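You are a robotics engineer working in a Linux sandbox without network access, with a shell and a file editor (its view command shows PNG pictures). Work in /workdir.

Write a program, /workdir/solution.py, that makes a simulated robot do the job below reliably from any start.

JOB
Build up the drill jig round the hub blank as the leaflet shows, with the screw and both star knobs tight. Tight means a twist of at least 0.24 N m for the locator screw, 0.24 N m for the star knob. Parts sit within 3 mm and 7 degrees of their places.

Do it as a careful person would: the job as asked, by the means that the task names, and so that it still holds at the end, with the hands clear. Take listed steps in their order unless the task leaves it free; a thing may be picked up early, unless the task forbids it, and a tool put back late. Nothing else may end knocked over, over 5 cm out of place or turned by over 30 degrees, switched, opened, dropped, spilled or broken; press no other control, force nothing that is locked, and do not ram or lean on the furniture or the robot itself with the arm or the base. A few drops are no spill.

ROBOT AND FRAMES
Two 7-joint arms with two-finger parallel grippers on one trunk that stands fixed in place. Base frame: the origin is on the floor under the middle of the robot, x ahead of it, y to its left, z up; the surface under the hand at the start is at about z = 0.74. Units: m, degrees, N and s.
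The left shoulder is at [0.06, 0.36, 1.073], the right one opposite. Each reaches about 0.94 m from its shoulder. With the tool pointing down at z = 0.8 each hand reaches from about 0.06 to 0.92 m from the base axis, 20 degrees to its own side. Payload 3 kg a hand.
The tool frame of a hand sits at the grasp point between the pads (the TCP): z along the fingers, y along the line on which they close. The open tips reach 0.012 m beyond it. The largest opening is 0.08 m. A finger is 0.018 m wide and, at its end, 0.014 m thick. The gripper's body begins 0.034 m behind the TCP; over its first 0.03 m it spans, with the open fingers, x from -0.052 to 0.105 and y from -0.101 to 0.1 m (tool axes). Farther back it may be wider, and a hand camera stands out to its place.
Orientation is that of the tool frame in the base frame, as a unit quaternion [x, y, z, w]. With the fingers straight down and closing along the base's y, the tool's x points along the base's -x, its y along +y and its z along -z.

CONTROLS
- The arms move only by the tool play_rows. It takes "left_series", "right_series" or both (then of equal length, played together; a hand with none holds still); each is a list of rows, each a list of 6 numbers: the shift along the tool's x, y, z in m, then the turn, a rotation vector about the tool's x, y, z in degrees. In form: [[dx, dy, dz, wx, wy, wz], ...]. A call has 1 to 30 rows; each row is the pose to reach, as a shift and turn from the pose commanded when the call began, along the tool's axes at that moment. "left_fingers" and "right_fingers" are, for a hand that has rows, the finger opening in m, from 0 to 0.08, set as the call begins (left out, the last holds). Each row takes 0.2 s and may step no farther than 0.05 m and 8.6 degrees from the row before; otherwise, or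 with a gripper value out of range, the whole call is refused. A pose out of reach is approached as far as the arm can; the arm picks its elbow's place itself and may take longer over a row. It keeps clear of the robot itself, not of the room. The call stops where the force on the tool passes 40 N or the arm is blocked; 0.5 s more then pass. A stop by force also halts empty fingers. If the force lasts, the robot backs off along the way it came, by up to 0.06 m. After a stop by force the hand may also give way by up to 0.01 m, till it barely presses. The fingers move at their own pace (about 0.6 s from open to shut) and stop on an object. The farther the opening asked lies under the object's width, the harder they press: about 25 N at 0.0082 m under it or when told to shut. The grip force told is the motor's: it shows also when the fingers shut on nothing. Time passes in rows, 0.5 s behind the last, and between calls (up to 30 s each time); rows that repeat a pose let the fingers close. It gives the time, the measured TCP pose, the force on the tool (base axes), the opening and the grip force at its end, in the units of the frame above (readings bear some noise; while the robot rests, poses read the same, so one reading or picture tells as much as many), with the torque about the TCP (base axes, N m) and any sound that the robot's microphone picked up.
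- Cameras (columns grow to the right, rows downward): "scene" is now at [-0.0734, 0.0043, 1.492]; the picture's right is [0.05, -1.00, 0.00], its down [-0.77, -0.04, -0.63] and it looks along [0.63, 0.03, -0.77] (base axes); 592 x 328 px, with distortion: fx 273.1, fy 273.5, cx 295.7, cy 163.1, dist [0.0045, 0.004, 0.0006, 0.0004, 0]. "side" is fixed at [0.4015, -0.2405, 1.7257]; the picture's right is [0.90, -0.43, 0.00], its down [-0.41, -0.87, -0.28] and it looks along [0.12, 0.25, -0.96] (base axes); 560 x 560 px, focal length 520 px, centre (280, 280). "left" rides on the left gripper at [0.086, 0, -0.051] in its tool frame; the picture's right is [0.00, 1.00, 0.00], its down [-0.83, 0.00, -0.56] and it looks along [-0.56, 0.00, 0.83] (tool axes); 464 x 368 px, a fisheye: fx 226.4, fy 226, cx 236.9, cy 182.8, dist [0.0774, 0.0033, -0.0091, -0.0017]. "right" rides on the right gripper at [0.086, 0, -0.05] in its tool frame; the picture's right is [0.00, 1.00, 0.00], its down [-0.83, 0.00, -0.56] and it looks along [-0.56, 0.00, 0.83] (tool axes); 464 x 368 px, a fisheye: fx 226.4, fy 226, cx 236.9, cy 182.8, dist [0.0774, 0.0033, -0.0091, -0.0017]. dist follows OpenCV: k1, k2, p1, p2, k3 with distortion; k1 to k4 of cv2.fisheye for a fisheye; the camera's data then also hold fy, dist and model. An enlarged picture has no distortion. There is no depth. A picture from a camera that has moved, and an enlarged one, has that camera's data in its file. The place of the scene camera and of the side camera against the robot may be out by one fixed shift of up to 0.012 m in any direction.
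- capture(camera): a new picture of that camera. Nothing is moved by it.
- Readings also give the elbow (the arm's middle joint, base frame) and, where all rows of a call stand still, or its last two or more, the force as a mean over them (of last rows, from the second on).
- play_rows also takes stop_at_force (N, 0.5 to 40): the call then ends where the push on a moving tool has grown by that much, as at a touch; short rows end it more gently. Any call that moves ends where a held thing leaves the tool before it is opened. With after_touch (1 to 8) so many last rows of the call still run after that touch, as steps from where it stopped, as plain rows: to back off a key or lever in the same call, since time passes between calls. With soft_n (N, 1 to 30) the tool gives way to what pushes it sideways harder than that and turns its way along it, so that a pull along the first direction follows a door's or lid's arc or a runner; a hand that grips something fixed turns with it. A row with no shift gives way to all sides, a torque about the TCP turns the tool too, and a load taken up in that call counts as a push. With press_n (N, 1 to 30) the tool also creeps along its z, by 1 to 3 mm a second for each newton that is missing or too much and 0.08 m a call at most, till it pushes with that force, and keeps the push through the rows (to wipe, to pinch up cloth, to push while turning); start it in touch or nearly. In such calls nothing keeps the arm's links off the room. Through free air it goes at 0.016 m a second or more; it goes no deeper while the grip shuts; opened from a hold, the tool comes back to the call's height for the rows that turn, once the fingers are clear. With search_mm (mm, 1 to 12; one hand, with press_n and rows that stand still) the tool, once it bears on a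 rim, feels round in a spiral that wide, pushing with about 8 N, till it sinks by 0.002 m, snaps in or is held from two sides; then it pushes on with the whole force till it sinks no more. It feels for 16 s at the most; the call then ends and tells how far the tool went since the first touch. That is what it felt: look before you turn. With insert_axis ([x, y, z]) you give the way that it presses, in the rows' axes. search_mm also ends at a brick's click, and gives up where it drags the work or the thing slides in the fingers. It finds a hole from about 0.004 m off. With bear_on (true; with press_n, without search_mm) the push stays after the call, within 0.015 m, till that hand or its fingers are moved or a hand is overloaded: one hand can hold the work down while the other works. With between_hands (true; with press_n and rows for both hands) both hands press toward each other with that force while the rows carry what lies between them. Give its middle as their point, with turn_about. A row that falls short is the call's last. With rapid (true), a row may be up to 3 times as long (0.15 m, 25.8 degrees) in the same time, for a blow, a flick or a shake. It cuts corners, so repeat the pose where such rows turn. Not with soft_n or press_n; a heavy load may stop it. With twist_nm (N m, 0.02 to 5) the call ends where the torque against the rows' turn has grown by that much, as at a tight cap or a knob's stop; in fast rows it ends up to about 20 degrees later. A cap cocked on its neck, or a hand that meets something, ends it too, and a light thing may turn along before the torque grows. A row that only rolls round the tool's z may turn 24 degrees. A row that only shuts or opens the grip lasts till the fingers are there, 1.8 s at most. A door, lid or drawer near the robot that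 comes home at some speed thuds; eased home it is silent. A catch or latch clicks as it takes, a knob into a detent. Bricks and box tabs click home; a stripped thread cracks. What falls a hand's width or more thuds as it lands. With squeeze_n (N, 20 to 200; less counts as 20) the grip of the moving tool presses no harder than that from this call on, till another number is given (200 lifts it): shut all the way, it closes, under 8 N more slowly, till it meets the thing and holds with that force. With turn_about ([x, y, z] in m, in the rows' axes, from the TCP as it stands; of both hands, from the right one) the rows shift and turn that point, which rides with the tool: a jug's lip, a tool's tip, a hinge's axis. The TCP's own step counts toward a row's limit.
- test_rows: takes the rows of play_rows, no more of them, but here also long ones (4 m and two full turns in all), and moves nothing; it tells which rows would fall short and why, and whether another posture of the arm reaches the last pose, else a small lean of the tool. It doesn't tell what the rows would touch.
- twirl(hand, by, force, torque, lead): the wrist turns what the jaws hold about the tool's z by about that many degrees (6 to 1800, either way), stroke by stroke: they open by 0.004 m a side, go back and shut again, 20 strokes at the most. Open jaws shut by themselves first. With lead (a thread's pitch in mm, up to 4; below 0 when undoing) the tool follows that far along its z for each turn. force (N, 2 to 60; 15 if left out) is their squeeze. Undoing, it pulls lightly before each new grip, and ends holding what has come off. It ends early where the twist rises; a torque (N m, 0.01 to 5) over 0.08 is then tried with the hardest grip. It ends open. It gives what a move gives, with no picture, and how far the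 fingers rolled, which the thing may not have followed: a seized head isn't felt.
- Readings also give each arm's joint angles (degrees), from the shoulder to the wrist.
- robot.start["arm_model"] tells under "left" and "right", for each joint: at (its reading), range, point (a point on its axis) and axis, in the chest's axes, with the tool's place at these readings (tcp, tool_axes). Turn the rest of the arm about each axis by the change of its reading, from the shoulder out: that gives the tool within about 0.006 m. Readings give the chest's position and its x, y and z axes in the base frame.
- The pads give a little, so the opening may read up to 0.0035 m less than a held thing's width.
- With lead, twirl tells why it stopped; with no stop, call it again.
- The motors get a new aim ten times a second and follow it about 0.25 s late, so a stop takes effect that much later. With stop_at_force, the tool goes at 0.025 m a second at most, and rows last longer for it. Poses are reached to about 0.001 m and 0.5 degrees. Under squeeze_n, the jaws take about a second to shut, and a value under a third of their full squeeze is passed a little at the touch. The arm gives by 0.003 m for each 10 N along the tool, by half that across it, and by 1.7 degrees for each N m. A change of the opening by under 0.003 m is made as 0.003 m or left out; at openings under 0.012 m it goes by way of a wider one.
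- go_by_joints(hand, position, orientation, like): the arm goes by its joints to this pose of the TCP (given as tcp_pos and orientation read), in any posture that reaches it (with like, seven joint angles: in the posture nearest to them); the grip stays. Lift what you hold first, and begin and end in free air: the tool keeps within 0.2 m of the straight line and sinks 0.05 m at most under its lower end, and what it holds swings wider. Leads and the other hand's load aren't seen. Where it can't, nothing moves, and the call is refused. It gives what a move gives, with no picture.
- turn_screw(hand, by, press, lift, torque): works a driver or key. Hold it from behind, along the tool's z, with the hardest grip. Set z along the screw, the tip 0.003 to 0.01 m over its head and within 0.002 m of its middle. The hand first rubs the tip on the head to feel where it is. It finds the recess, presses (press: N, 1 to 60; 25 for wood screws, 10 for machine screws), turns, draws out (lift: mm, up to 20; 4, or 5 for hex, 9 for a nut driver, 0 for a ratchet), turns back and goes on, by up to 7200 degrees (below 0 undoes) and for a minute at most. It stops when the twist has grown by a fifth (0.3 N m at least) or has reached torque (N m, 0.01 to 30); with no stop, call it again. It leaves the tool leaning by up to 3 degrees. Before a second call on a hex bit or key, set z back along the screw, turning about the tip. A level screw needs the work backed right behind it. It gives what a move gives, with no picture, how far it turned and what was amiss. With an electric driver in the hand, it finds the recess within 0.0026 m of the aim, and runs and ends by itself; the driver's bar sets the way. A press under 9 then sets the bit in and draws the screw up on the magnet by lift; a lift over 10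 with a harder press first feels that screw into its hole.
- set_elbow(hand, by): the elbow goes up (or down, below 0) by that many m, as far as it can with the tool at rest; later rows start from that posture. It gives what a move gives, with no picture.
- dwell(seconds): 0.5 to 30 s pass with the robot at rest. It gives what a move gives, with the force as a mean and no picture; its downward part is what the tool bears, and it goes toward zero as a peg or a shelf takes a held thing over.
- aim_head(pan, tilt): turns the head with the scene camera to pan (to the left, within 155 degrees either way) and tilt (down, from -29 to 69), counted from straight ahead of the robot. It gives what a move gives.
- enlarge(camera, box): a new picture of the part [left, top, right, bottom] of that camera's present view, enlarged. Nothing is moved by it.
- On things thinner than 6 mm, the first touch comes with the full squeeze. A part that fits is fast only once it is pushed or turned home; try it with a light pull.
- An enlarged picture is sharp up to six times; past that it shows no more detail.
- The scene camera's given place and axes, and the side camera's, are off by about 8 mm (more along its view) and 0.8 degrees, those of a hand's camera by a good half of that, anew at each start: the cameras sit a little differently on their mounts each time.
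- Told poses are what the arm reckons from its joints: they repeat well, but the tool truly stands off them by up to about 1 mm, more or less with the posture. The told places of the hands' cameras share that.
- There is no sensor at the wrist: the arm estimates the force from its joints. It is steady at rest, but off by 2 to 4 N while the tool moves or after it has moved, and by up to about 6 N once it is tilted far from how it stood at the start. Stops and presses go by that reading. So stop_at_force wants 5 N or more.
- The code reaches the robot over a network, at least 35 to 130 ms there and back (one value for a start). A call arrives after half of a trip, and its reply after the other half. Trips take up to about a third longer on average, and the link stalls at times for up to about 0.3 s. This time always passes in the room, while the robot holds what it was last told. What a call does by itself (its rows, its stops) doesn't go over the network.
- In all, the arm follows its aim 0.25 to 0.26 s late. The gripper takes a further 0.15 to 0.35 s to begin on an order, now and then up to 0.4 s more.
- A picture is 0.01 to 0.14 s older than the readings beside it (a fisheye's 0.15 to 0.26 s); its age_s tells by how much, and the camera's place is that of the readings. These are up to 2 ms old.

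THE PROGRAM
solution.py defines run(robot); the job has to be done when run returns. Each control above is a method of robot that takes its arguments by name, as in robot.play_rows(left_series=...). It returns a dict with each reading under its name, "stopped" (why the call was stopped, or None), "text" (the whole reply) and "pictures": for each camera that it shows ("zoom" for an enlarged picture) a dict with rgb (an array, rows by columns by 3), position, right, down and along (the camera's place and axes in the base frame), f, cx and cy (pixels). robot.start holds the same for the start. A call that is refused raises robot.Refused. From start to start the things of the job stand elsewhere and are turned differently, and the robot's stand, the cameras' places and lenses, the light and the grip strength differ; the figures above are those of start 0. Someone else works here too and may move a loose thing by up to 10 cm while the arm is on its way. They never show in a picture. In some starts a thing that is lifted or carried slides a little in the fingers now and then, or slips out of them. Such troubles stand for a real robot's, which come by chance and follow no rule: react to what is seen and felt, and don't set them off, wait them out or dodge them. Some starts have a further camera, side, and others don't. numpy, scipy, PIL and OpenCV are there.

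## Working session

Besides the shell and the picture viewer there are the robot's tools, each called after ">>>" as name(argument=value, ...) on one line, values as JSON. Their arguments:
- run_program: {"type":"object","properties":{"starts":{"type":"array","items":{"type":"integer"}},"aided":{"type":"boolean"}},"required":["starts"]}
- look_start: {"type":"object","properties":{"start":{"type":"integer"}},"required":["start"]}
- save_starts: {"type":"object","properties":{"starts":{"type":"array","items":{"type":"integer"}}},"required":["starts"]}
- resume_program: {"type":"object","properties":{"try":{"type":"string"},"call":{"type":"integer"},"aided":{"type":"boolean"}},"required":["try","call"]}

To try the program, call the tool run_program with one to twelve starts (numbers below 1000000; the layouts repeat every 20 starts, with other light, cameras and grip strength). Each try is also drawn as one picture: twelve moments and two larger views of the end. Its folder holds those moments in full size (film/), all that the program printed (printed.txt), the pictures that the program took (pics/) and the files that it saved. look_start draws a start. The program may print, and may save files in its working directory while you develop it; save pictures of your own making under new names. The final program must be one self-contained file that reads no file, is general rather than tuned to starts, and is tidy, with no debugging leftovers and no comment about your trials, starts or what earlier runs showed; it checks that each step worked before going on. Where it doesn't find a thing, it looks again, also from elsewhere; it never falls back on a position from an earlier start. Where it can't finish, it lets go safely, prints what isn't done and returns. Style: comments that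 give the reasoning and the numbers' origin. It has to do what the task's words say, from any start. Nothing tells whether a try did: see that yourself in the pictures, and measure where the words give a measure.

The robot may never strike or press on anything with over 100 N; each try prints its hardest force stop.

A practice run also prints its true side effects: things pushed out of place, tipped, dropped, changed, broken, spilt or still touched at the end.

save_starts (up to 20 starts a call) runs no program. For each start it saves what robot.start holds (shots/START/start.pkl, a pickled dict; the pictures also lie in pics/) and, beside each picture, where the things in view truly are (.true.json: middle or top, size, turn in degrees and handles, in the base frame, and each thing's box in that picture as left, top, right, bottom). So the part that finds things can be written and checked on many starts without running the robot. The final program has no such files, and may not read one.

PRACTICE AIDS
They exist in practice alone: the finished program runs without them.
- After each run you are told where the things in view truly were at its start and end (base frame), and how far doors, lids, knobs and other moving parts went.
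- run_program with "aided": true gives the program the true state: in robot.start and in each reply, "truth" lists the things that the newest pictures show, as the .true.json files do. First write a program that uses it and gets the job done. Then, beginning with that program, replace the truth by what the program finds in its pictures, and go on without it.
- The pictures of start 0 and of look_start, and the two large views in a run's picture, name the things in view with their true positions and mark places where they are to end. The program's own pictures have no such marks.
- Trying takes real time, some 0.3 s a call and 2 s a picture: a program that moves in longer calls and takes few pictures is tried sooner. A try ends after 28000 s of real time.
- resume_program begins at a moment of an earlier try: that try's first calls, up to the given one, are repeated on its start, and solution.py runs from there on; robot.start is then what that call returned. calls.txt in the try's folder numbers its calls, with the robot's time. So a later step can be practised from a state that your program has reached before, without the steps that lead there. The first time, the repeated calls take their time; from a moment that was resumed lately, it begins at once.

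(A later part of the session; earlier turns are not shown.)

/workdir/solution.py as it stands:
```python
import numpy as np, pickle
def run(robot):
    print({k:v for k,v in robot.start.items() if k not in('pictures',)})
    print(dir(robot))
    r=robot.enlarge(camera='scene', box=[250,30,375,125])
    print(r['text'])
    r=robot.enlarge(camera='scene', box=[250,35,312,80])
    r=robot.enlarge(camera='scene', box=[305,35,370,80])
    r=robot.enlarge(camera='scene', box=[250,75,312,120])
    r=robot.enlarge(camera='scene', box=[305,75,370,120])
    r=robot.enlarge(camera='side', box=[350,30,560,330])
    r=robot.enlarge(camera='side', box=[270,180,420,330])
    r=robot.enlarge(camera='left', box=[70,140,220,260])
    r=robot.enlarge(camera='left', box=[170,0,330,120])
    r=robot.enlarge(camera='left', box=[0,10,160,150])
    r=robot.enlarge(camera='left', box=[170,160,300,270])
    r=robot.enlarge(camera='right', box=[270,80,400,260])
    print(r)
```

View /tmp/sc0.png

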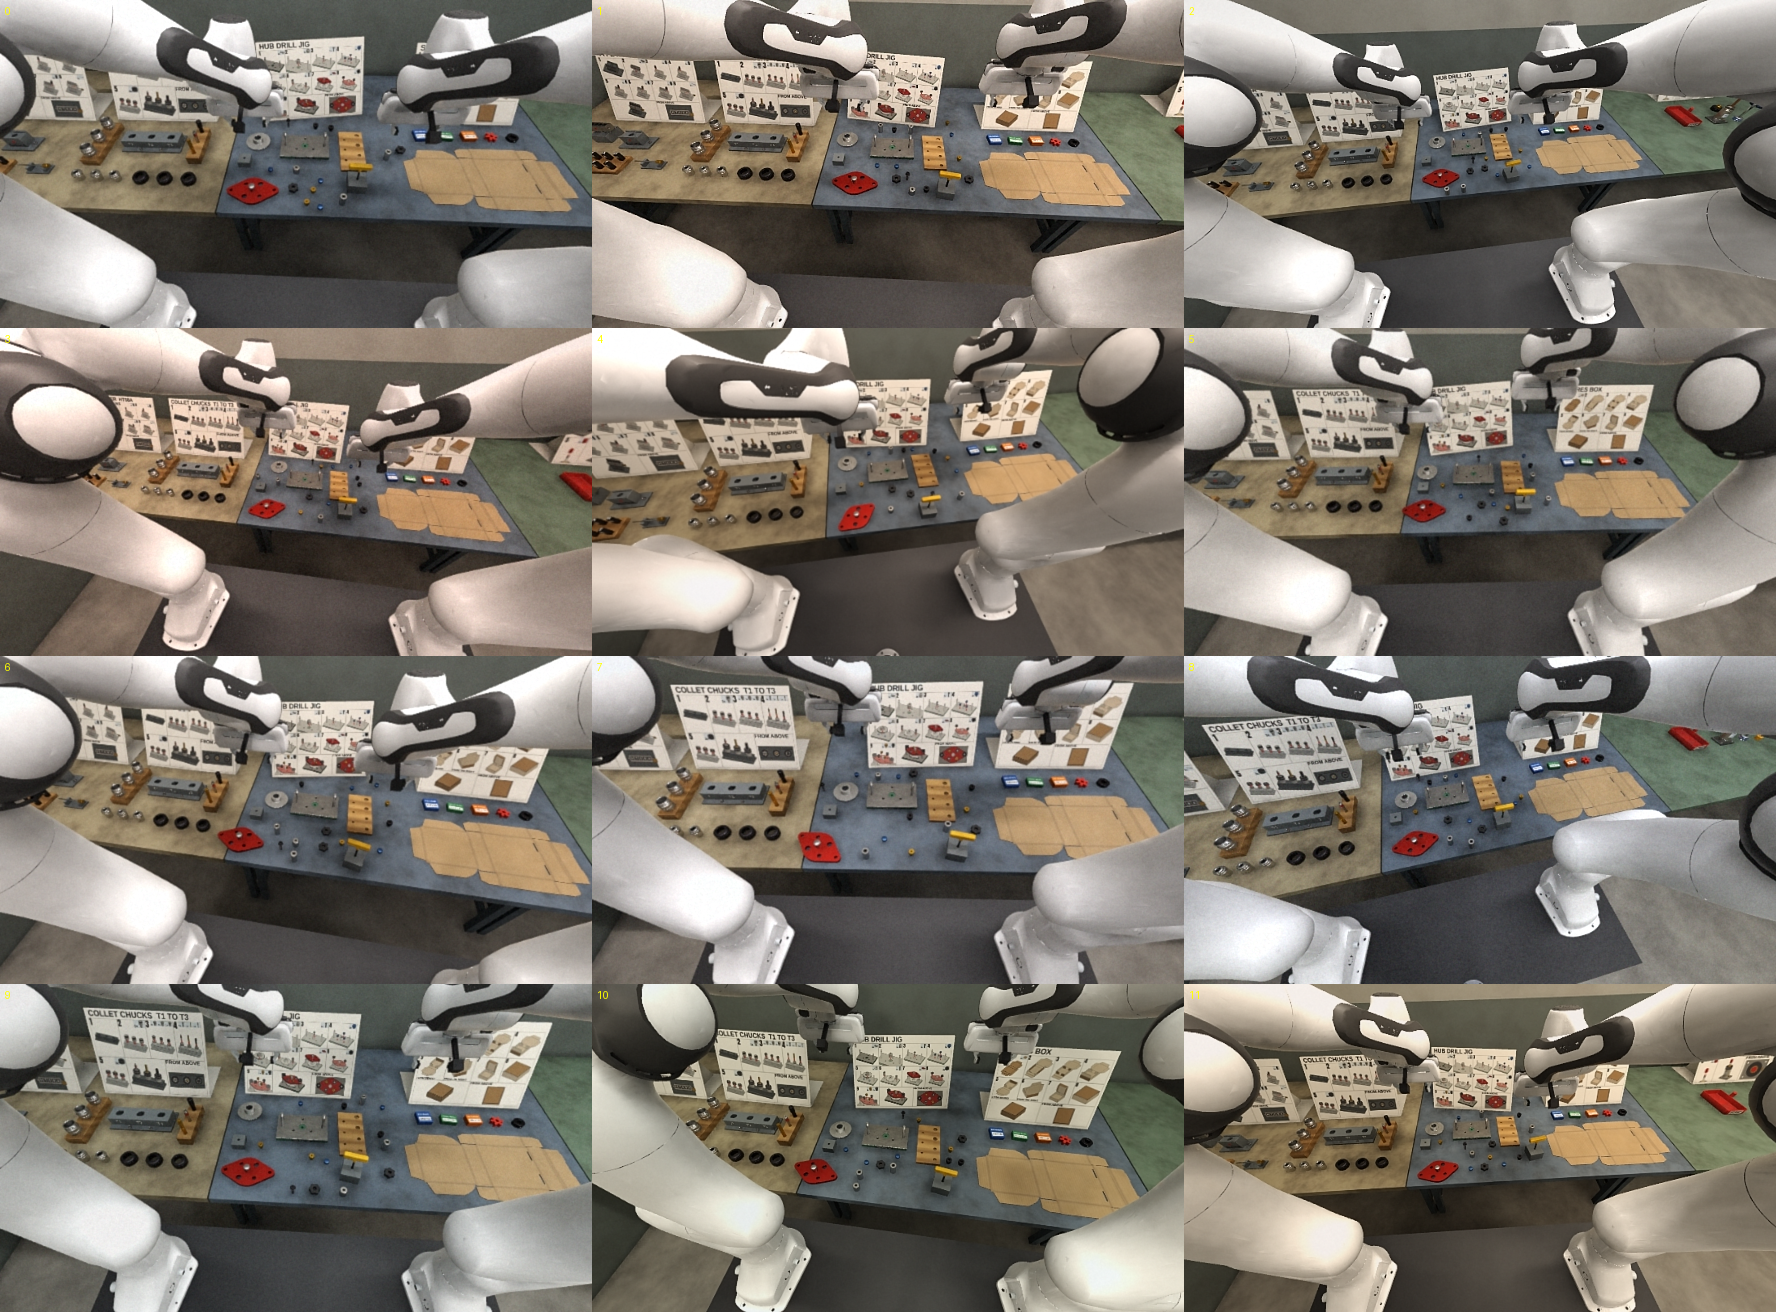

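View /tmp/side0.png

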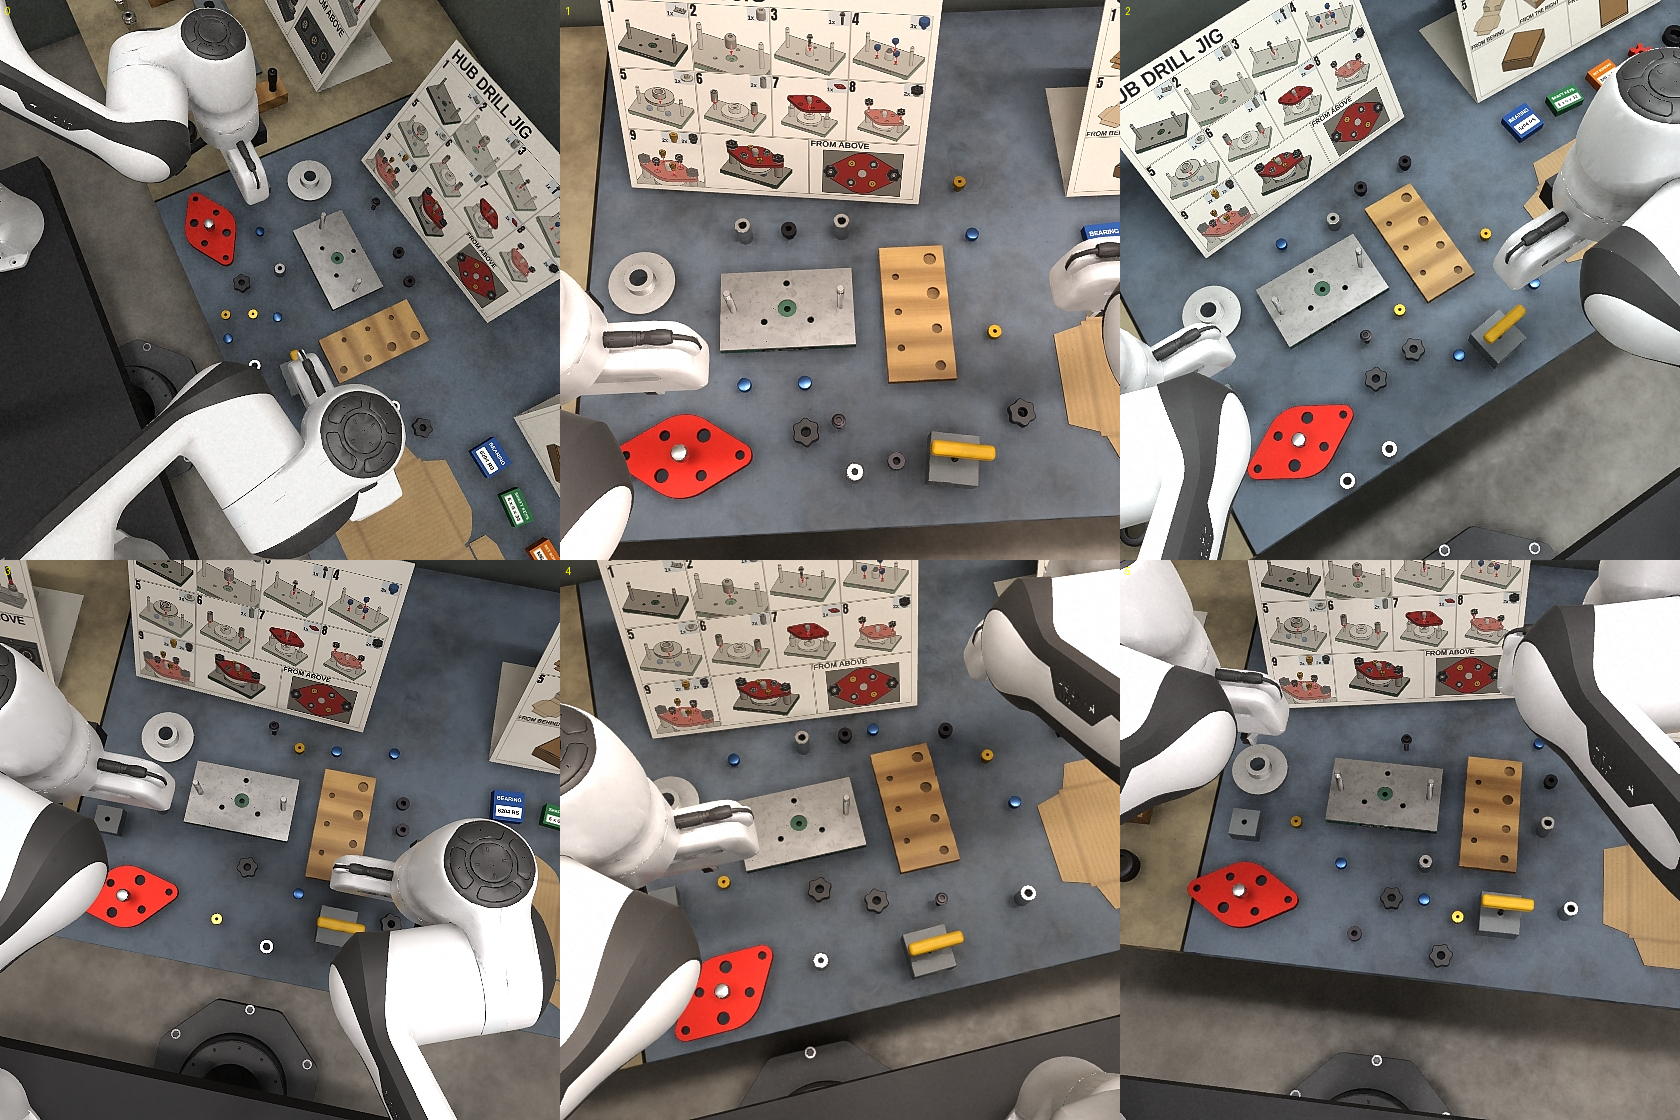

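```bash
cd /workdir; cat > /tmp/a.py <<'EOF'
import pickle, json, glob, numpy as np
from PIL import Image
import matplotlib
EOF
python3 /tmp/a.py; cat > /tmp/a.py <<'EOF'
import pickle, json, glob, numpy as np
from PIL import Image
allt={}
for s in range(20):
    th={}
    for f in glob.glob(f'shots/{s}/pics/*.true.json'):
        for t in json.load(open(f))['things']:
            th[(t['name'],tuple(t['centre']))]=t
    allt[s]=list(th.values())
    b=[t for t in th.values() if t['name']=='jig base'][0]
    P=np.array([t['centre'][:2] for t in th.values()])
    sm=[t for t in th.values() if t['name'] not in('jig base','bush plate','hub blank')]
    S=np.array([t['centre'][:2] for t in sm])
    D=np.linalg.norm(S[:,None]-S[None],axis=2)+np.eye(len(S))
    print(s,len(th),b['centre'][:2],b['yaw'],'rel',(P-b['centre'][:2]).min(0).round(3),(P-b['centre'][:2]).max(0).round(3),'mind',D.min().round(3),[ (t['name'],t['centre'],t['tilt']) for t in th.values() if t['tilt'] or t['foot_top_z'][0]!=0.74])
pickle.dump(allt,open('alltruth.pkl','wb'))
d=pickle.load(open(f'shots/12/start.pkl','rb'))
M=Image.new('RGB',(1120+928,1120))
M.paste(Image.fromarray(d['pictures']['side']['rgb']).resize((1120,1120),Image.BICUBIC),(0,0))
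M.paste(Image.fromarray(d['pictures']['right']['rgb']).resize((928,736),Image.BICUBIC),(1120,0))
M.crop((300,0,2048,900)).save('/tmp/m1.png')
EOF
python3 /tmp/a.py
```

```text
0 16 [0.635, 0.01] -90.0 rel [-0.26  -0.353] [0.12  0.181] mind 0.045 []
1 16 [0.685, 0.01] -90.0 rel [-0.219 -0.296] [0.181 0.201] mind 0.043 []
2 16 [0.685, -0.04] -90.0 rel [-0.272 -0.288] [0.121 0.167] mind 0.064 []
3 16 [0.635, 0.06] -90.0 rel [-0.232 -0.284] [0.135 0.249] mind 0.045 []
4 16 [0.535, -0.09] -90.0 rel [-0.217 -0.323] [0.126 0.186] mind 0.045 []
5 16 [0.635, 0.01] -90.0 rel [-0.25  -0.299] [0.122 0.213] mind 0.05 []
6 16 [0.635, 0.06] -90.0 rel [-0.25  -0.283] [0.159 0.244] mind 0.055 []
7 16 [0.535, 0.01] -90.0 rel [-0.242 -0.297] [0.113 0.257] mind 0.06 []
8 16 [0.535, -0.04] -90.0 rel [-0.258 -0.314] [0.125 0.174] mind 0.043 []
9 16 [0.535, 0.01] -90.0 rel [-0.251 -0.302] [0.148 0.202] mind 0.052 []
10 16 [0.535, 0.11] -90.0 rel [-0.24  -0.307] [0.124 0.236] mind 0.045 []
11 16 [0.635, 0.01] -90.0 rel [-0.224 -0.291] [0.105 0.184] mind 0.052 []
12 16 [0.685, -0.04] -90.0 rel [-0.232 -0.33 ] [0.102 0.197] mind 0.05 [('rest button', [0.724, -0.245, 0.755], 0), ('rest button', [0.776, -0.191, 0.749], 90)]
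13 16 [0.535, 0.06] -90.0 rel [-0.242 -0.334] [0.131 0.196] mind 0.048 []
14 16 [0.535, -0.04] -90.0 rel [-0.267 -0.315] [0.103 0.244] mind 0.056 []
15 16 [0.585, 0.01] -90.0 rel [-0.26  -0.318] [0.127 0.21 ] mind 0.047 []
16 16 [0.585, 0.11] -90.0 rel [-0.234 -0.334] [0.116 0.227] mind 0.04 []
17 16 [0.585, 0.06] -90.0 rel [-0.228 -0.287] [0.158 0.189] mind 0.043 []
18 16 [0.635, 0.01] -90.0 rel [-0.246 -0.318] [0.173 0.257] mind 0.041 []
19 16 [0.635, 0.06] -90.0 rel [-0.223 -0.285] [0.085 0.234] mind 0.048 []Traceback (most recent call last):
  File "/tmp/a.py", line 3, in <module>
    import matplotlib
ModuleNotFoundError: No module named 'matplotlib'
```

View /tmp/m1.png

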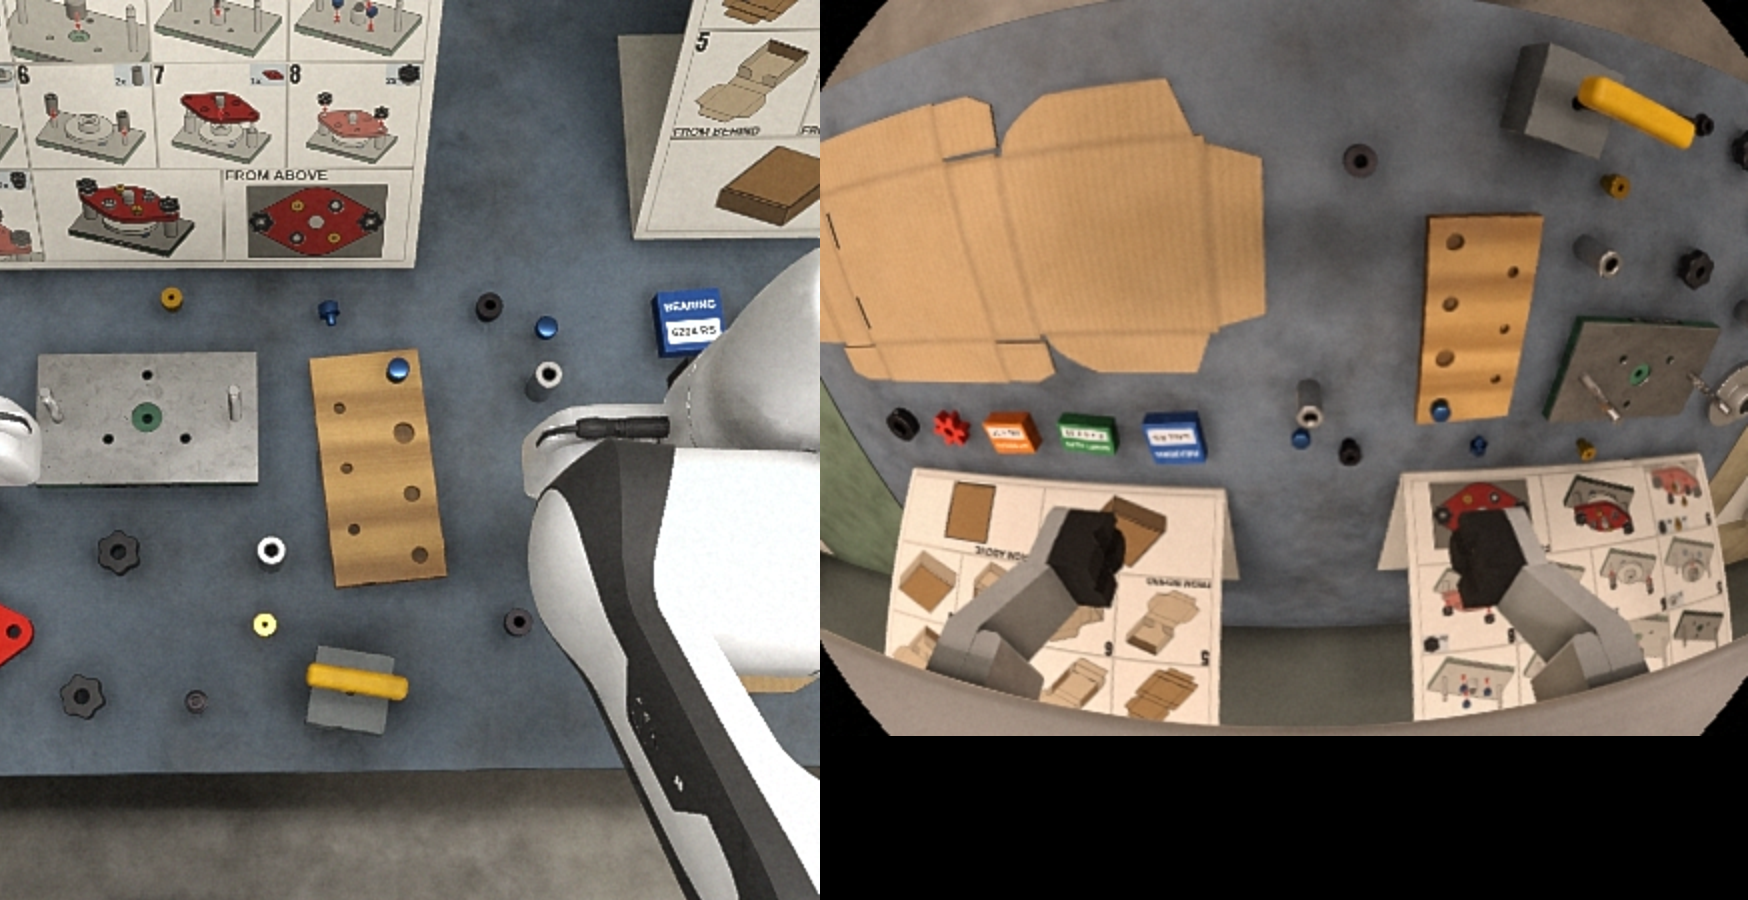

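```bash
mkdir -p /workdir/dev; cd /workdir; cat > dev/lib0.py <<'EOF'
import numpy as np, pickle, time, os, cv2
from scipy.spatial.transform import Rotation as Rot
DOWN=np.diag([-1.,1.,-1.])
def rot(axis,deg):
    a=np.array(axis,float); return Rot.from_rotvec(a/np.linalg.norm(a)*np.radians(deg)).as_matrix()
def ori(yaw,pitch=0,roll=0):
    return rot([0,0,1],yaw)@DOWN@rot([0,1,0],pitch)@rot([1,0,0],roll)
class Bot:
    def __init__(s,robot):
        s.r=robot; s.last=dict(robot.start); s.cmd={h:s.pose(h) for h in('left','right')}; s.shots=[]
    def pose(s,h):
        return np.array(s.last[h+'_tcp_pos']),Rot.from_quat(s.last[h+'_orientation']).as_matrix()
    def call(s,name,**k):
        t=time.time()
        r=getattr(s.r,name)(**k)
        if 'left_tcp_pos' in r or 'right_tcp_pos' in r: s.last.update(r)
        s.dt=time.time()-t
        return r
    def move(s,h,p=None,R=None,v=0.04,w=8.,fingers=None,hold=0,**kw):
        p0,R0=s.cmd[h]
        p=p0 if p is None else np.array(p,float); R=R0 if R is None else R
        d=R0.T@(p-p0); rv=np.degrees(Rot.from_matrix(R0.T@R).as_rotvec())
        n=int(max(1,np.ceil(np.linalg.norm(d)/v),np.ceil(np.linalg.norm(rv)/w)))
        if n+hold>30:
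            s.move(h,(p+p0)/2,R0@Rot.from_rotvec(np.radians(rv/2)).as_matrix(),v,w,fingers,**kw)
            return s.move(h,p,R,v,w,None,hold,**kw)
        rows=[[*map(float,d*k/n),*map(float,rv*k/n)] for k in range(1,n+1)]
        rows+=[rows[-1]]*hold
        a={h+'_series':rows}
        if fingers is not None: a[h+'_fingers']=fingers
        r=s.call('play_rows',**a,**kw)
        s.cmd[h]=(p,R) if not r['stopped'] else s.pose(h)
        pm,Rm=s.pose(h)
        print(f"{h} t={r['t']:.1f} real={s.dt:.1f} at {pm.round(4)} err {((pm-p)*1e3).round(1)} rot {np.degrees(Rot.from_matrix(Rm@R.T).as_rotvec()).round(2)} F {r[h+'_force']} w {r[h+'_width']} {r[h+'_finger_force']} stop {r['stopped']} pics {list(r.get('pictures',{}))}")
        return r
    def zoom(s,h,P,size=0.05,tag=''):
        p,R=s.pose(h); c=p+R@np.array([0.086,0,-0.051])
        A=R@np.array([[0,1,0],[-0.8283,0,-0.5603],[-0.5603,0,0.8283]]).T
        q=A.T@(np.array(P)-c); r=np.hypot(q[0],q[1]); th=np.arctan2(r,q[2]); thd=th*(1+0.0774*th**2+0.0033*th**4-0.0091*th**6)
        u=236.9+226.4*thd*q[0]/max(r,1e-9); v=182.8+226*thd*q[1]/max(r,1e-9)
        b=max(10,226*size/np.linalg.norm(q)/2)
        box=[int(max(0,u-b)),int(max(0,v-b)),int(min(464,u+b)),int(min(368,v+b))]
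        r=s.call('enlarge',camera=h,box=box)
        z=r['pictures']['zoom']; print(tag,box,r['text'],z['f'],z['cx'],z['cy'],f'real={s.dt:.1f}')
        s.shots.append(dict(tag=tag,hand=h,p=p,R=R,q=s.last[h+'_joint angles'],width=s.last[h+'_width'],pic=z,box=box))
        return z
    def cap(s,h,tag=''):
        r=s.call('capture',camera=h); z=r['pictures'][h]
        hh=h if h in s.cmd else 'left'
        p,R=s.pose(hh)
        s.shots.append(dict(tag=tag,hand=h,p=p,R=R,q=s.last[hh+'_joint angles'],width=s.last[hh+'_width'],pic=z,other=s.pose('right' if hh=='left' else 'left')))
        return r
    def save(s,name='shots.pkl'): pickle.dump(s.shots,open(name,'wb'))
def truth(robot,name): return [np.array(t['centre']) for t in robot.start['truth'] if t['name']==name]
EOF
cat dev/lib0.py > solution.py; cat >> solution.py <<'EOF'
def run(robot):
    print(os.getcwd(), os.listdir('.'), os.path.exists('/workdir/dev/lib0.py'))
    b=Bot(robot)
    B=truth(robot,'jig base')[0]; B[2]=0.756
    r=b.move('right',[0.4,-0.4,1.05],ori(0))
    print(r['text'])
    b.move('left',[0.635,0.01,0.90],ori(0))
    r=b.cap('left','base'); print(r['text'], r.keys())
    for i,(yaw,dx,dy,z,pit,rol) in enumerate([(0,0,0,0.88,0,0),(60,0,0,0.88,0,0),(-60,0,0,0.88,0,0),(-120,0,0,0.88,0,0),(-170,0,0,0.88,0,0),(-90,0,-0.04,0.88,0,0),(0,0.05,0,0.88,0,0),(0,0.04,0,0.9,20,0),(0,0,0,0.9,-20,0),(0,0.03,0,0.9,0,20),(0,0.03,0,0.9,0,-20),(0,0.03,0,1.0,0,0)]):
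        b.move('left',[B[0]+dx,B[1]+dy,z],ori(yaw,pit,rol),hold=1)
        b.zoom('left',B,0.11,f'cal{i}')
    b.move('left',[0.6,0.01,0.9],ori(0))
    for n in ['centre locator','rest button','small drill bush','star knob','spacer sleeve','large drill bush','locator screw','hub blank','bush plate']:
        P=truth(robot,n)[0]
        big=n in('hub blank','bush plate')
        b.move('left',[P[0]-0.06,P[1],0.90],ori(0),hold=1)
        b.zoom('left',P,0.06 if not big else 0.13+0.08*(n=='bush plate'),n+' side')
        b.move('left',[P[0]+0.04 if P[0]<0.7 else P[0]-0.01,P[1],0.89],ori(0),hold=1)
        b.zoom('left',P,0.045 if not big else 0.12+0.08*(n=='bush plate'),n+' top')
    b.save()
EOF
```

```text
(no output)
```

>>> run_program(starts=[0], aided=true)

```text
start 0: the program ran to its end; ended at 63 s after 64 calls; force stops 0; side effects: none; picture: runs/003_start0/film.png
truly, at the start (base frame, m): jig base middle [0.635, 0.01, 0.783], turned -90.0 degrees; centre locator middle [0.522, 0.037, 0.753], turned 99.0 degrees; rest button middle [0.52, 0.128, 0.749], turned -4.0 degrees; rest button middle [0.375, -0.044, 0.749], turned 58.0 degrees; rest button middle [0.478, -0.047, 0.749], turned 29.0 degrees; hub blank middle [0.663, 0.191, 0.754], turned -134.0 degrees; bush plate middle [0.433, 0.18, 0.759], turned -88.0 degrees; spacer sleeve middle [0.399, -0.116, 0.761], turned -118.0 degrees; spacer sleeve middle [0.595, -0.288, 0.761], turned -159.0 degrees; large drill bush middle [0.751, -0.03, 0.751], turned 105.0 degrees; large drill bush middle [0.741, -0.092, 0.751], turned -14.0 degrees; small drill bush middle [0.389, -0.001, 0.751], turned 37.0 degrees; small drill bush middle [0.437, -0.022, 0.751], turned 158.0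 degrees; locator screw middle [0.755, 0.08, 0.761], turned -90.0 degrees; star knob middle [0.443, 0.044, 0.751], turned 73.0 degrees; star knob middle [0.628, -0.343, 0.751], turned 81.0 degrees
truly, at the end (base frame, m): jig base middle [0.635, 0.01, 0.783], turned -90.0 degrees; centre locator middle [0.522, 0.037, 0.753], turned 99.0 degrees; rest button middle [0.52, 0.128, 0.749], turned -4.0 degrees; rest button middle [0.375, -0.044, 0.749], turned 58.0 degrees; rest button middle [0.478, -0.047, 0.749], turned 29.0 degrees; hub blank middle [0.663, 0.191, 0.754], turned -134.0 degrees; bush plate middle [0.433, 0.18, 0.759], turned -88.0 degrees; spacer sleeve middle [0.399, -0.116, 0.761], turned -118.0 degrees; spacer sleeve middle [0.595, -0.288, 0.761], turned -159.0 degrees; large drill bush middle [0.751, -0.03, 0.751], turned 105.0 degrees; large drill bush middle [0.741, -0.092, 0.751], turned -14.0 degrees; small drill bush middle [0.389, -0.001, 0.751], turned 37.0 degrees; small drill bush middle [0.437, -0.022, 0.751], turned 158.0 degrees; locator screw middle [0.755, 0.08, 0.761], turned -90.0 degrees; star knob middle [0.443, 0.044, 0.751], turned 73.0 degrees; star knob middle [0.628, -0.343, 0.751], turned 81.0 degrees
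.3386 -0.1158  0.9001] err [-0.4  0.2  0.1] rot [ 0.   -0.11  0.  ] F [0.3, -0.5, 1.1] w 0.0799 0.1 stop None pics []
spacer sleeve side [208, 168, 264, 224] 7.65 times; it has an f, cx and cy of its own 1731.0 238.7 129.2 real=1.4
left t=48.2 real=1.3 at [ 0.4391 -0.1161  0.8897] err [ 0.1 -0.1 -0.3] rot [ 0.   -0.11  0.  ] F [-0.1, 0.9, 1.1] w 0.0799 0.1 stop None pics []
spacer sleeve top [209, 76, 264, 131] 7.55 times; it has an f, cx and cy of its own 1710.4 235.0 860.9 real=1.1
left t=50.6 real=1.9 at [ 0.6912 -0.0291  0.8997] err [ 0.2  0.9 -0.3] rot [0. 0. 0.] F [-0.2, -0.7, 0.2] w 0.0799 0.0 stop None pics []
large drill bush side [208, 163, 263, 218] 7.65 times; it has an f, cx and cy of its own 1731.0 242.9 171.5 real=1.1
left t=52.1 real=1.2 at [ 0.7414 -0.0297  0.8901] err [0.4 0.3 0.1] rot [-0.11 -0.11  0.  ] F [0.1, 0.6, 1.1] w 0.0799 0.1 stop None pics []
large drill bush top [212, 129, 260, 177] 7.65 times; it has an f, cx and cy of its own 1731.0 238.7 463.8 real=1.5
left t=53.8 real=1.3 at [0.6949 0.0806 0.8994] err [-0.1  0.6 -0.6] rot [-0.11 -0.11  0.  ] F [-0.3, 0.0, 0.3] w 0.0799 0.0 stop None pics []
locator screw side [208, 168, 264, 224] 7.65 times; it has an f, cx and cy of its own 1731.0 238.7 129.2 real=1.0
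left t=55.0 real=1.1 at [0.7442 0.0807 0.8889] err [-0.8  0.7 -1.1] rot [-0.11  0.    0.  ] F [-0.4, -0.7, -0.5] w 0.0799 0.1 stop None pics []
locator screw top [211, 135, 261, 185] 7.65 times; it has an f, cx and cy of its own 1731.0 239.2 409.0 real=1.0
left t=56.9 real=1.4 at [0.6028 0.1917 0.9004] err [-0.2  0.7  0.4] rot [-0.11 -0.23  0.  ] F [0.1, 0.1, 0.0] w 0.0799 0.1 stop None pics []
hub blank side [176, 132, 296, 251] 3.70 times; it has an f, cx and cy of its own 838.6 235.4 197.2 real=1.1
left t=58.5 real=1.4 at [0.7029 0.1912 0.8897] err [-0.1  0.2 -0.3] rot [-0.11  0.    0.  ] F [-0.7, -0.3, 0.4] w 0.0799 0.0 stop None pics []
hub blank top [166, 31, 307, 172] 2.78 times; it has an f, cx and cy of its own 629.9 233.1 493.8 real=1.4
left t=61.2 real=2.0 at [0.3732 0.1807 0.9002] err [0.2 0.7 0.2] rot [-0.11 -0.11  0.  ] F [0.6, 0.1, 0.1] w 0.0799 0.1 stop None pics []
bush plate side [138, 96, 334, 293] 2.11 times; it has an f, cx and cy of its own 476.8 234.2 201.3 real=1.2
left t=62.7 real=1.4 at [0.4729 0.1803 0.8898] err [-0.1  0.3 -0.2] rot [0. 0. 0.] F [0.7, -0.1, 0.7] w 0.0799 0.0 stop None pics []
bush plate top [116, 0, 357, 224] 1.44 times; it has an f, cx and cy of its own 326.2 232.8 375.8 real=1.2
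```

```bash
cd /workdir; ls runs/003_start0; head -62 runs/003_start0/printed.txt | cut -c1-220 | grep -v '^cal'| head -60; cat > dev/mont.py <<'EOF'
import sys
from PIL import Image, ImageDraw
import numpy as np
def mont(ims,cols,out,labels=None,size=None):
    ims=[Image.fromarray(i) if isinstance(i,np.ndarray) else (Image.open(i).convert('RGB') if isinstance(i,str) else i) for i in ims]
    if size: ims=[i.resize((size,int(size*i.size[1]/i.size[0])),Image.LANCZOS) for i in ims]
    w=max(i.size[0] for i in ims);h=max(i.size[1] for i in ims)
    M=Image.new('RGB',(cols*w,-(-len(ims)//cols)*h))
    for k,i in enumerate(ims):
        M.paste(i,((k%cols)*w,(k//cols)*h))
        if labels: ImageDraw.Draw(M).text(((k%cols)*w+4,(k//cols)*h+4),str(labels[k]),fill=(255,255,0))
    M.save(out)
if __name__=='__main__':
    import os
    mont(sys.argv[3:],int(sys.argv[1]),'/tmp/m.png',[os.path.basename(a) for a in sys.argv[3:]],int(sys.argv[2]) or None)
EOF
python3 -c "
import pickle,sys; sys.path.insert(0,'dev')
from mont import mont
S=pickle.load(open('runs/003_start0/shots.pkl','rb'))
T=S[13:]
mont([s['pic']['rgb'] for s in T[0:14:2]]+[S[1]['pic']['rgb']],4,'/tmp/m1.png',[s['tag'] for s in T[0:14:2]]+[''])
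mont([s['pic']['rgb'] for s in T[1:14:2]+T[14:18]+[S[0]]],4,'/tmp/m2.png',None,400)
"
```

```text
calls.txt
film
film.png
pics
printed.txt
shots.pkl
solution.py
/workdir/runs/003_start0 ['.link', 'solution.py', 'printed.txt', 'pics'] True
right t=1.4 real=1.1 at [ 0.3997 -0.4002  1.0504] err [-0.3 -0.2  0.4] rot [ 0.23 -0.23  0.  ] F [0.6, -1.5, -0.6] w 0.0799 0.1 stop None pics []
t: 1.4
left_tcp_pos: [0.5037, 0.1693, 0.9833]
left_orientation: [-0.001, 1.0, 0.0, -0.001]
left_force: [0.3, 0.7, -0.5]
left_wrist_torque: [0.19, 0.03, 0.01]
left_width: 0.0799
left_finger_force: 0.0
left_joint angles: [16.3, -4.2, 6.9, 137.5, 0.8, 46.8, 22.8]
left_elbow: [0.1139, 0.334, 1.3942]
right_tcp_pos: [0.3997, -0.4002, 1.0504]
right_orientation: [0.0, 1.0, 0.002, 0.002]
right_force: [0.6, -1.5, -0.6]
right_wrist_torque: [-0.02, 0.21, 0.12]
right_width: 0.0799
right_finger_force: 0.1
right_joint angles: [-2.1, -36.5, -4.6, 156.1, -2.9, 60.1, -4.4]
right_elbow: [-0.0619, -0.3619, 1.3759]
right joints allow a turn about the tool's z of: [180.0, -260.0]
chest position: [0.0002, 0.0001, 1.073]
chest axes: [[1.0, 0.0, -0.0001], [0.0, 1.0, 0.0], [0.0001, 0.0, 1.0]]
head pan, tilt: [2.7, 50.6]
left t=3.2 real=1.4 at [0.635  0.0105 0.9007] err [0.  0.5 0.7] rot [0.11 0.34 0.11] F [-0.2, 0.8, 1.6] w 0.0799 0.1 stop None pics []
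taken dict_keys(['stopped', 'text', 'taken', 'truth', 'pictures'])
left t=4.2 real=1.0 at [0.6348 0.0106 0.8799] err [-0.2  0.6 -0.1] rot [0.   0.23 0.11] F [0.1, 0.3, 1.9] w 0.0799 0.0 stop None pics []
left t=6.7 real=1.8 at [0.6353 0.0102 0.8795] err [ 0.3  0.2 -0.5] rot [-0.21  0.14  0.  ] F [0.0, 0.8, 0.8] w 0.0799 0.1 stop None pics []
left t=10.6 real=2.6 at [0.6348 0.0102 0.8801] err [-0.2  0.2  0.1] rot [ 0.2  -0.11 -0.  ] F [0.0, 0.9, 0.7] w 0.0799 0.0 stop None pics []
left t=13.1 real=1.6 at [0.6348 0.0106 0.8795] err [-0.2  0.6 -0.5] rot [-0.1  -0.06 -0.1 ] F [0.2, -0.1, 1.3] w 0.0799 0.1 stop None pics []
left t=15.4 real=1.4 at [0.6351 0.0104 0.8804] err [0.1 0.4 0.4] rot [-0.21 -0.25 -0.02] F [-1.0, 1.6, 0.3] w 0.0799 0.1 stop None pics []
left t=18.4 real=2.4 at [ 0.6351 -0.0301  0.8796] err [ 0.1 -0.1 -0.4] rot [ 0.24 -0.08  0.16] F [0.6, 0.7, 1.5] w 0.0799 0.0 stop None pics []
left t=21.7 real=2.7 at [0.6852 0.0101 0.88  ] err [0.2 0.1 0. ] rot [-0.23  0.11 -0.11] F [0.2, 0.8, 0.3] w 0.0799 0.1 stop None pics []
left t=23.2 real=1.2 at [0.6752 0.0101 0.8998] err [ 0.2  0.1 -0.2] rot [0.02 0.04 0.11] F [-1.3, 0.5, -0.3] w 0.0799 0.0 stop None pics []
left t=25.0 real=1.5 at [0.6348 0.0101 0.9001] err [-0.2  0.1  0.1] rot [-0.21 -0.15 -0.15] F [0.3, 0.0, 0.8] w 0.0799 0.1 stop None pics []
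left t=26.7 real=1.2 at [0.6651 0.0102 0.9   ] err [0.1 0.2 0. ] rot [-0.04  0.04  0.23] F [-0.4, -0.4, 0.9] w 0.0799 0.1 stop None pics []
left t=28.8 real=1.7 at [0.6656 0.0097 0.8996] err [ 0.6 -0.3 -0.4] rot [0.04 0.09 0.13] F [1.9, 0.1, -0.8] w 0.0799 0.0 stop None pics []
left t=30.3 real=1.1 at [0.6648 0.0104 0.9999] err [-0.2  0.4 -0.1] rot [-0.11 -0.11  0.  ] F [-0.3, 0.6, 0.6] w 0.0799 0.1 stop None pics []
left t=31.6 real=0.9 at [0.5996 0.0098 0.9007] err [-0.4 -0.2  0.7] rot [-0.11 -0.23  0.  ] F [-0.7, -0.8, 0.6] w 0.0799 0.0 stop None pics []
left t=33.1 real=1.2 at [0.4622 0.0368 0.8997] err [ 0.2 -0.2 -0.3] rot [-0.11 -0.23  0.  ] F [1.0, 0.2, 1.2] w 0.0799 0.1 stop None pics []
centre locator side [209, 163, 264, 219] 7.65 times; it has an f, cx and cy of its own 1731.0 234.6 167.8 real=1.1
left t=34.6 real=1.0 at [0.5623 0.0377 0.8894] err [ 0.3  0.7 -0.6] rot [0. 0. 0.] F [-1.0, 0.2, 0.1] w 0.0799 0.0 stop None pics []
centre locator top [209, 75, 262, 128] 7.65 times; it has an f, cx and cy of its own 1731.0 243.4 885.1 real=1.1
left t=36.3 real=1.3 at [0.4599 0.128  0.9002] err [-0.1  0.   0.2] rot [-0.11 -0.23  0.  ] F [-0.5, 0.4, 1.1] w 0.0799 0.1 stop None pics []
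rest button side [209, 162, 264, 216] 7.65 times; it has an f, cx and cy of its own 1731.0 235.0 183.5 real=1.3
left t=37.8 real=1.2 at [0.5596 0.1282 0.8899] err [-0.4  0.2 -0.1] rot [0. 0. 0.] F [0.3, 0.0, 0.7] w 0.0799 0.0 stop None pics []
rest button top [210, 75, 262, 126] 7.65 times; it has an f, cx and cy of its own 1731.0 239.2 893.0 real=1.1
left t=40.0 real=1.8 at [ 0.3287 -0.0015  0.8998] err [-0.3 -0.5 -0.2] rot [ 0.   -0.11  0.  ] F [0.5, 0.2, 1.0] w 0.0799 0.1 stop None pics []
small drill bush side [209, 163, 264, 218] 7.65 times; it has an f, cx and cy of its own 1731.0 235.0 171.9 real=1.0
left t=41.5 real=1.2 at [ 0.4293 -0.      0.8899] err [ 0.3  1.  -0.1] rot [0. 0. 0.] F [-0.2, -0.4, 1.0] w 0.0799 0.0 stop None pics []
small drill bush top [209, 74, 261, 126] 7.65 times; it has an f, cx and cy of its own 1731.0 247.1 897.6 real=1.4
```

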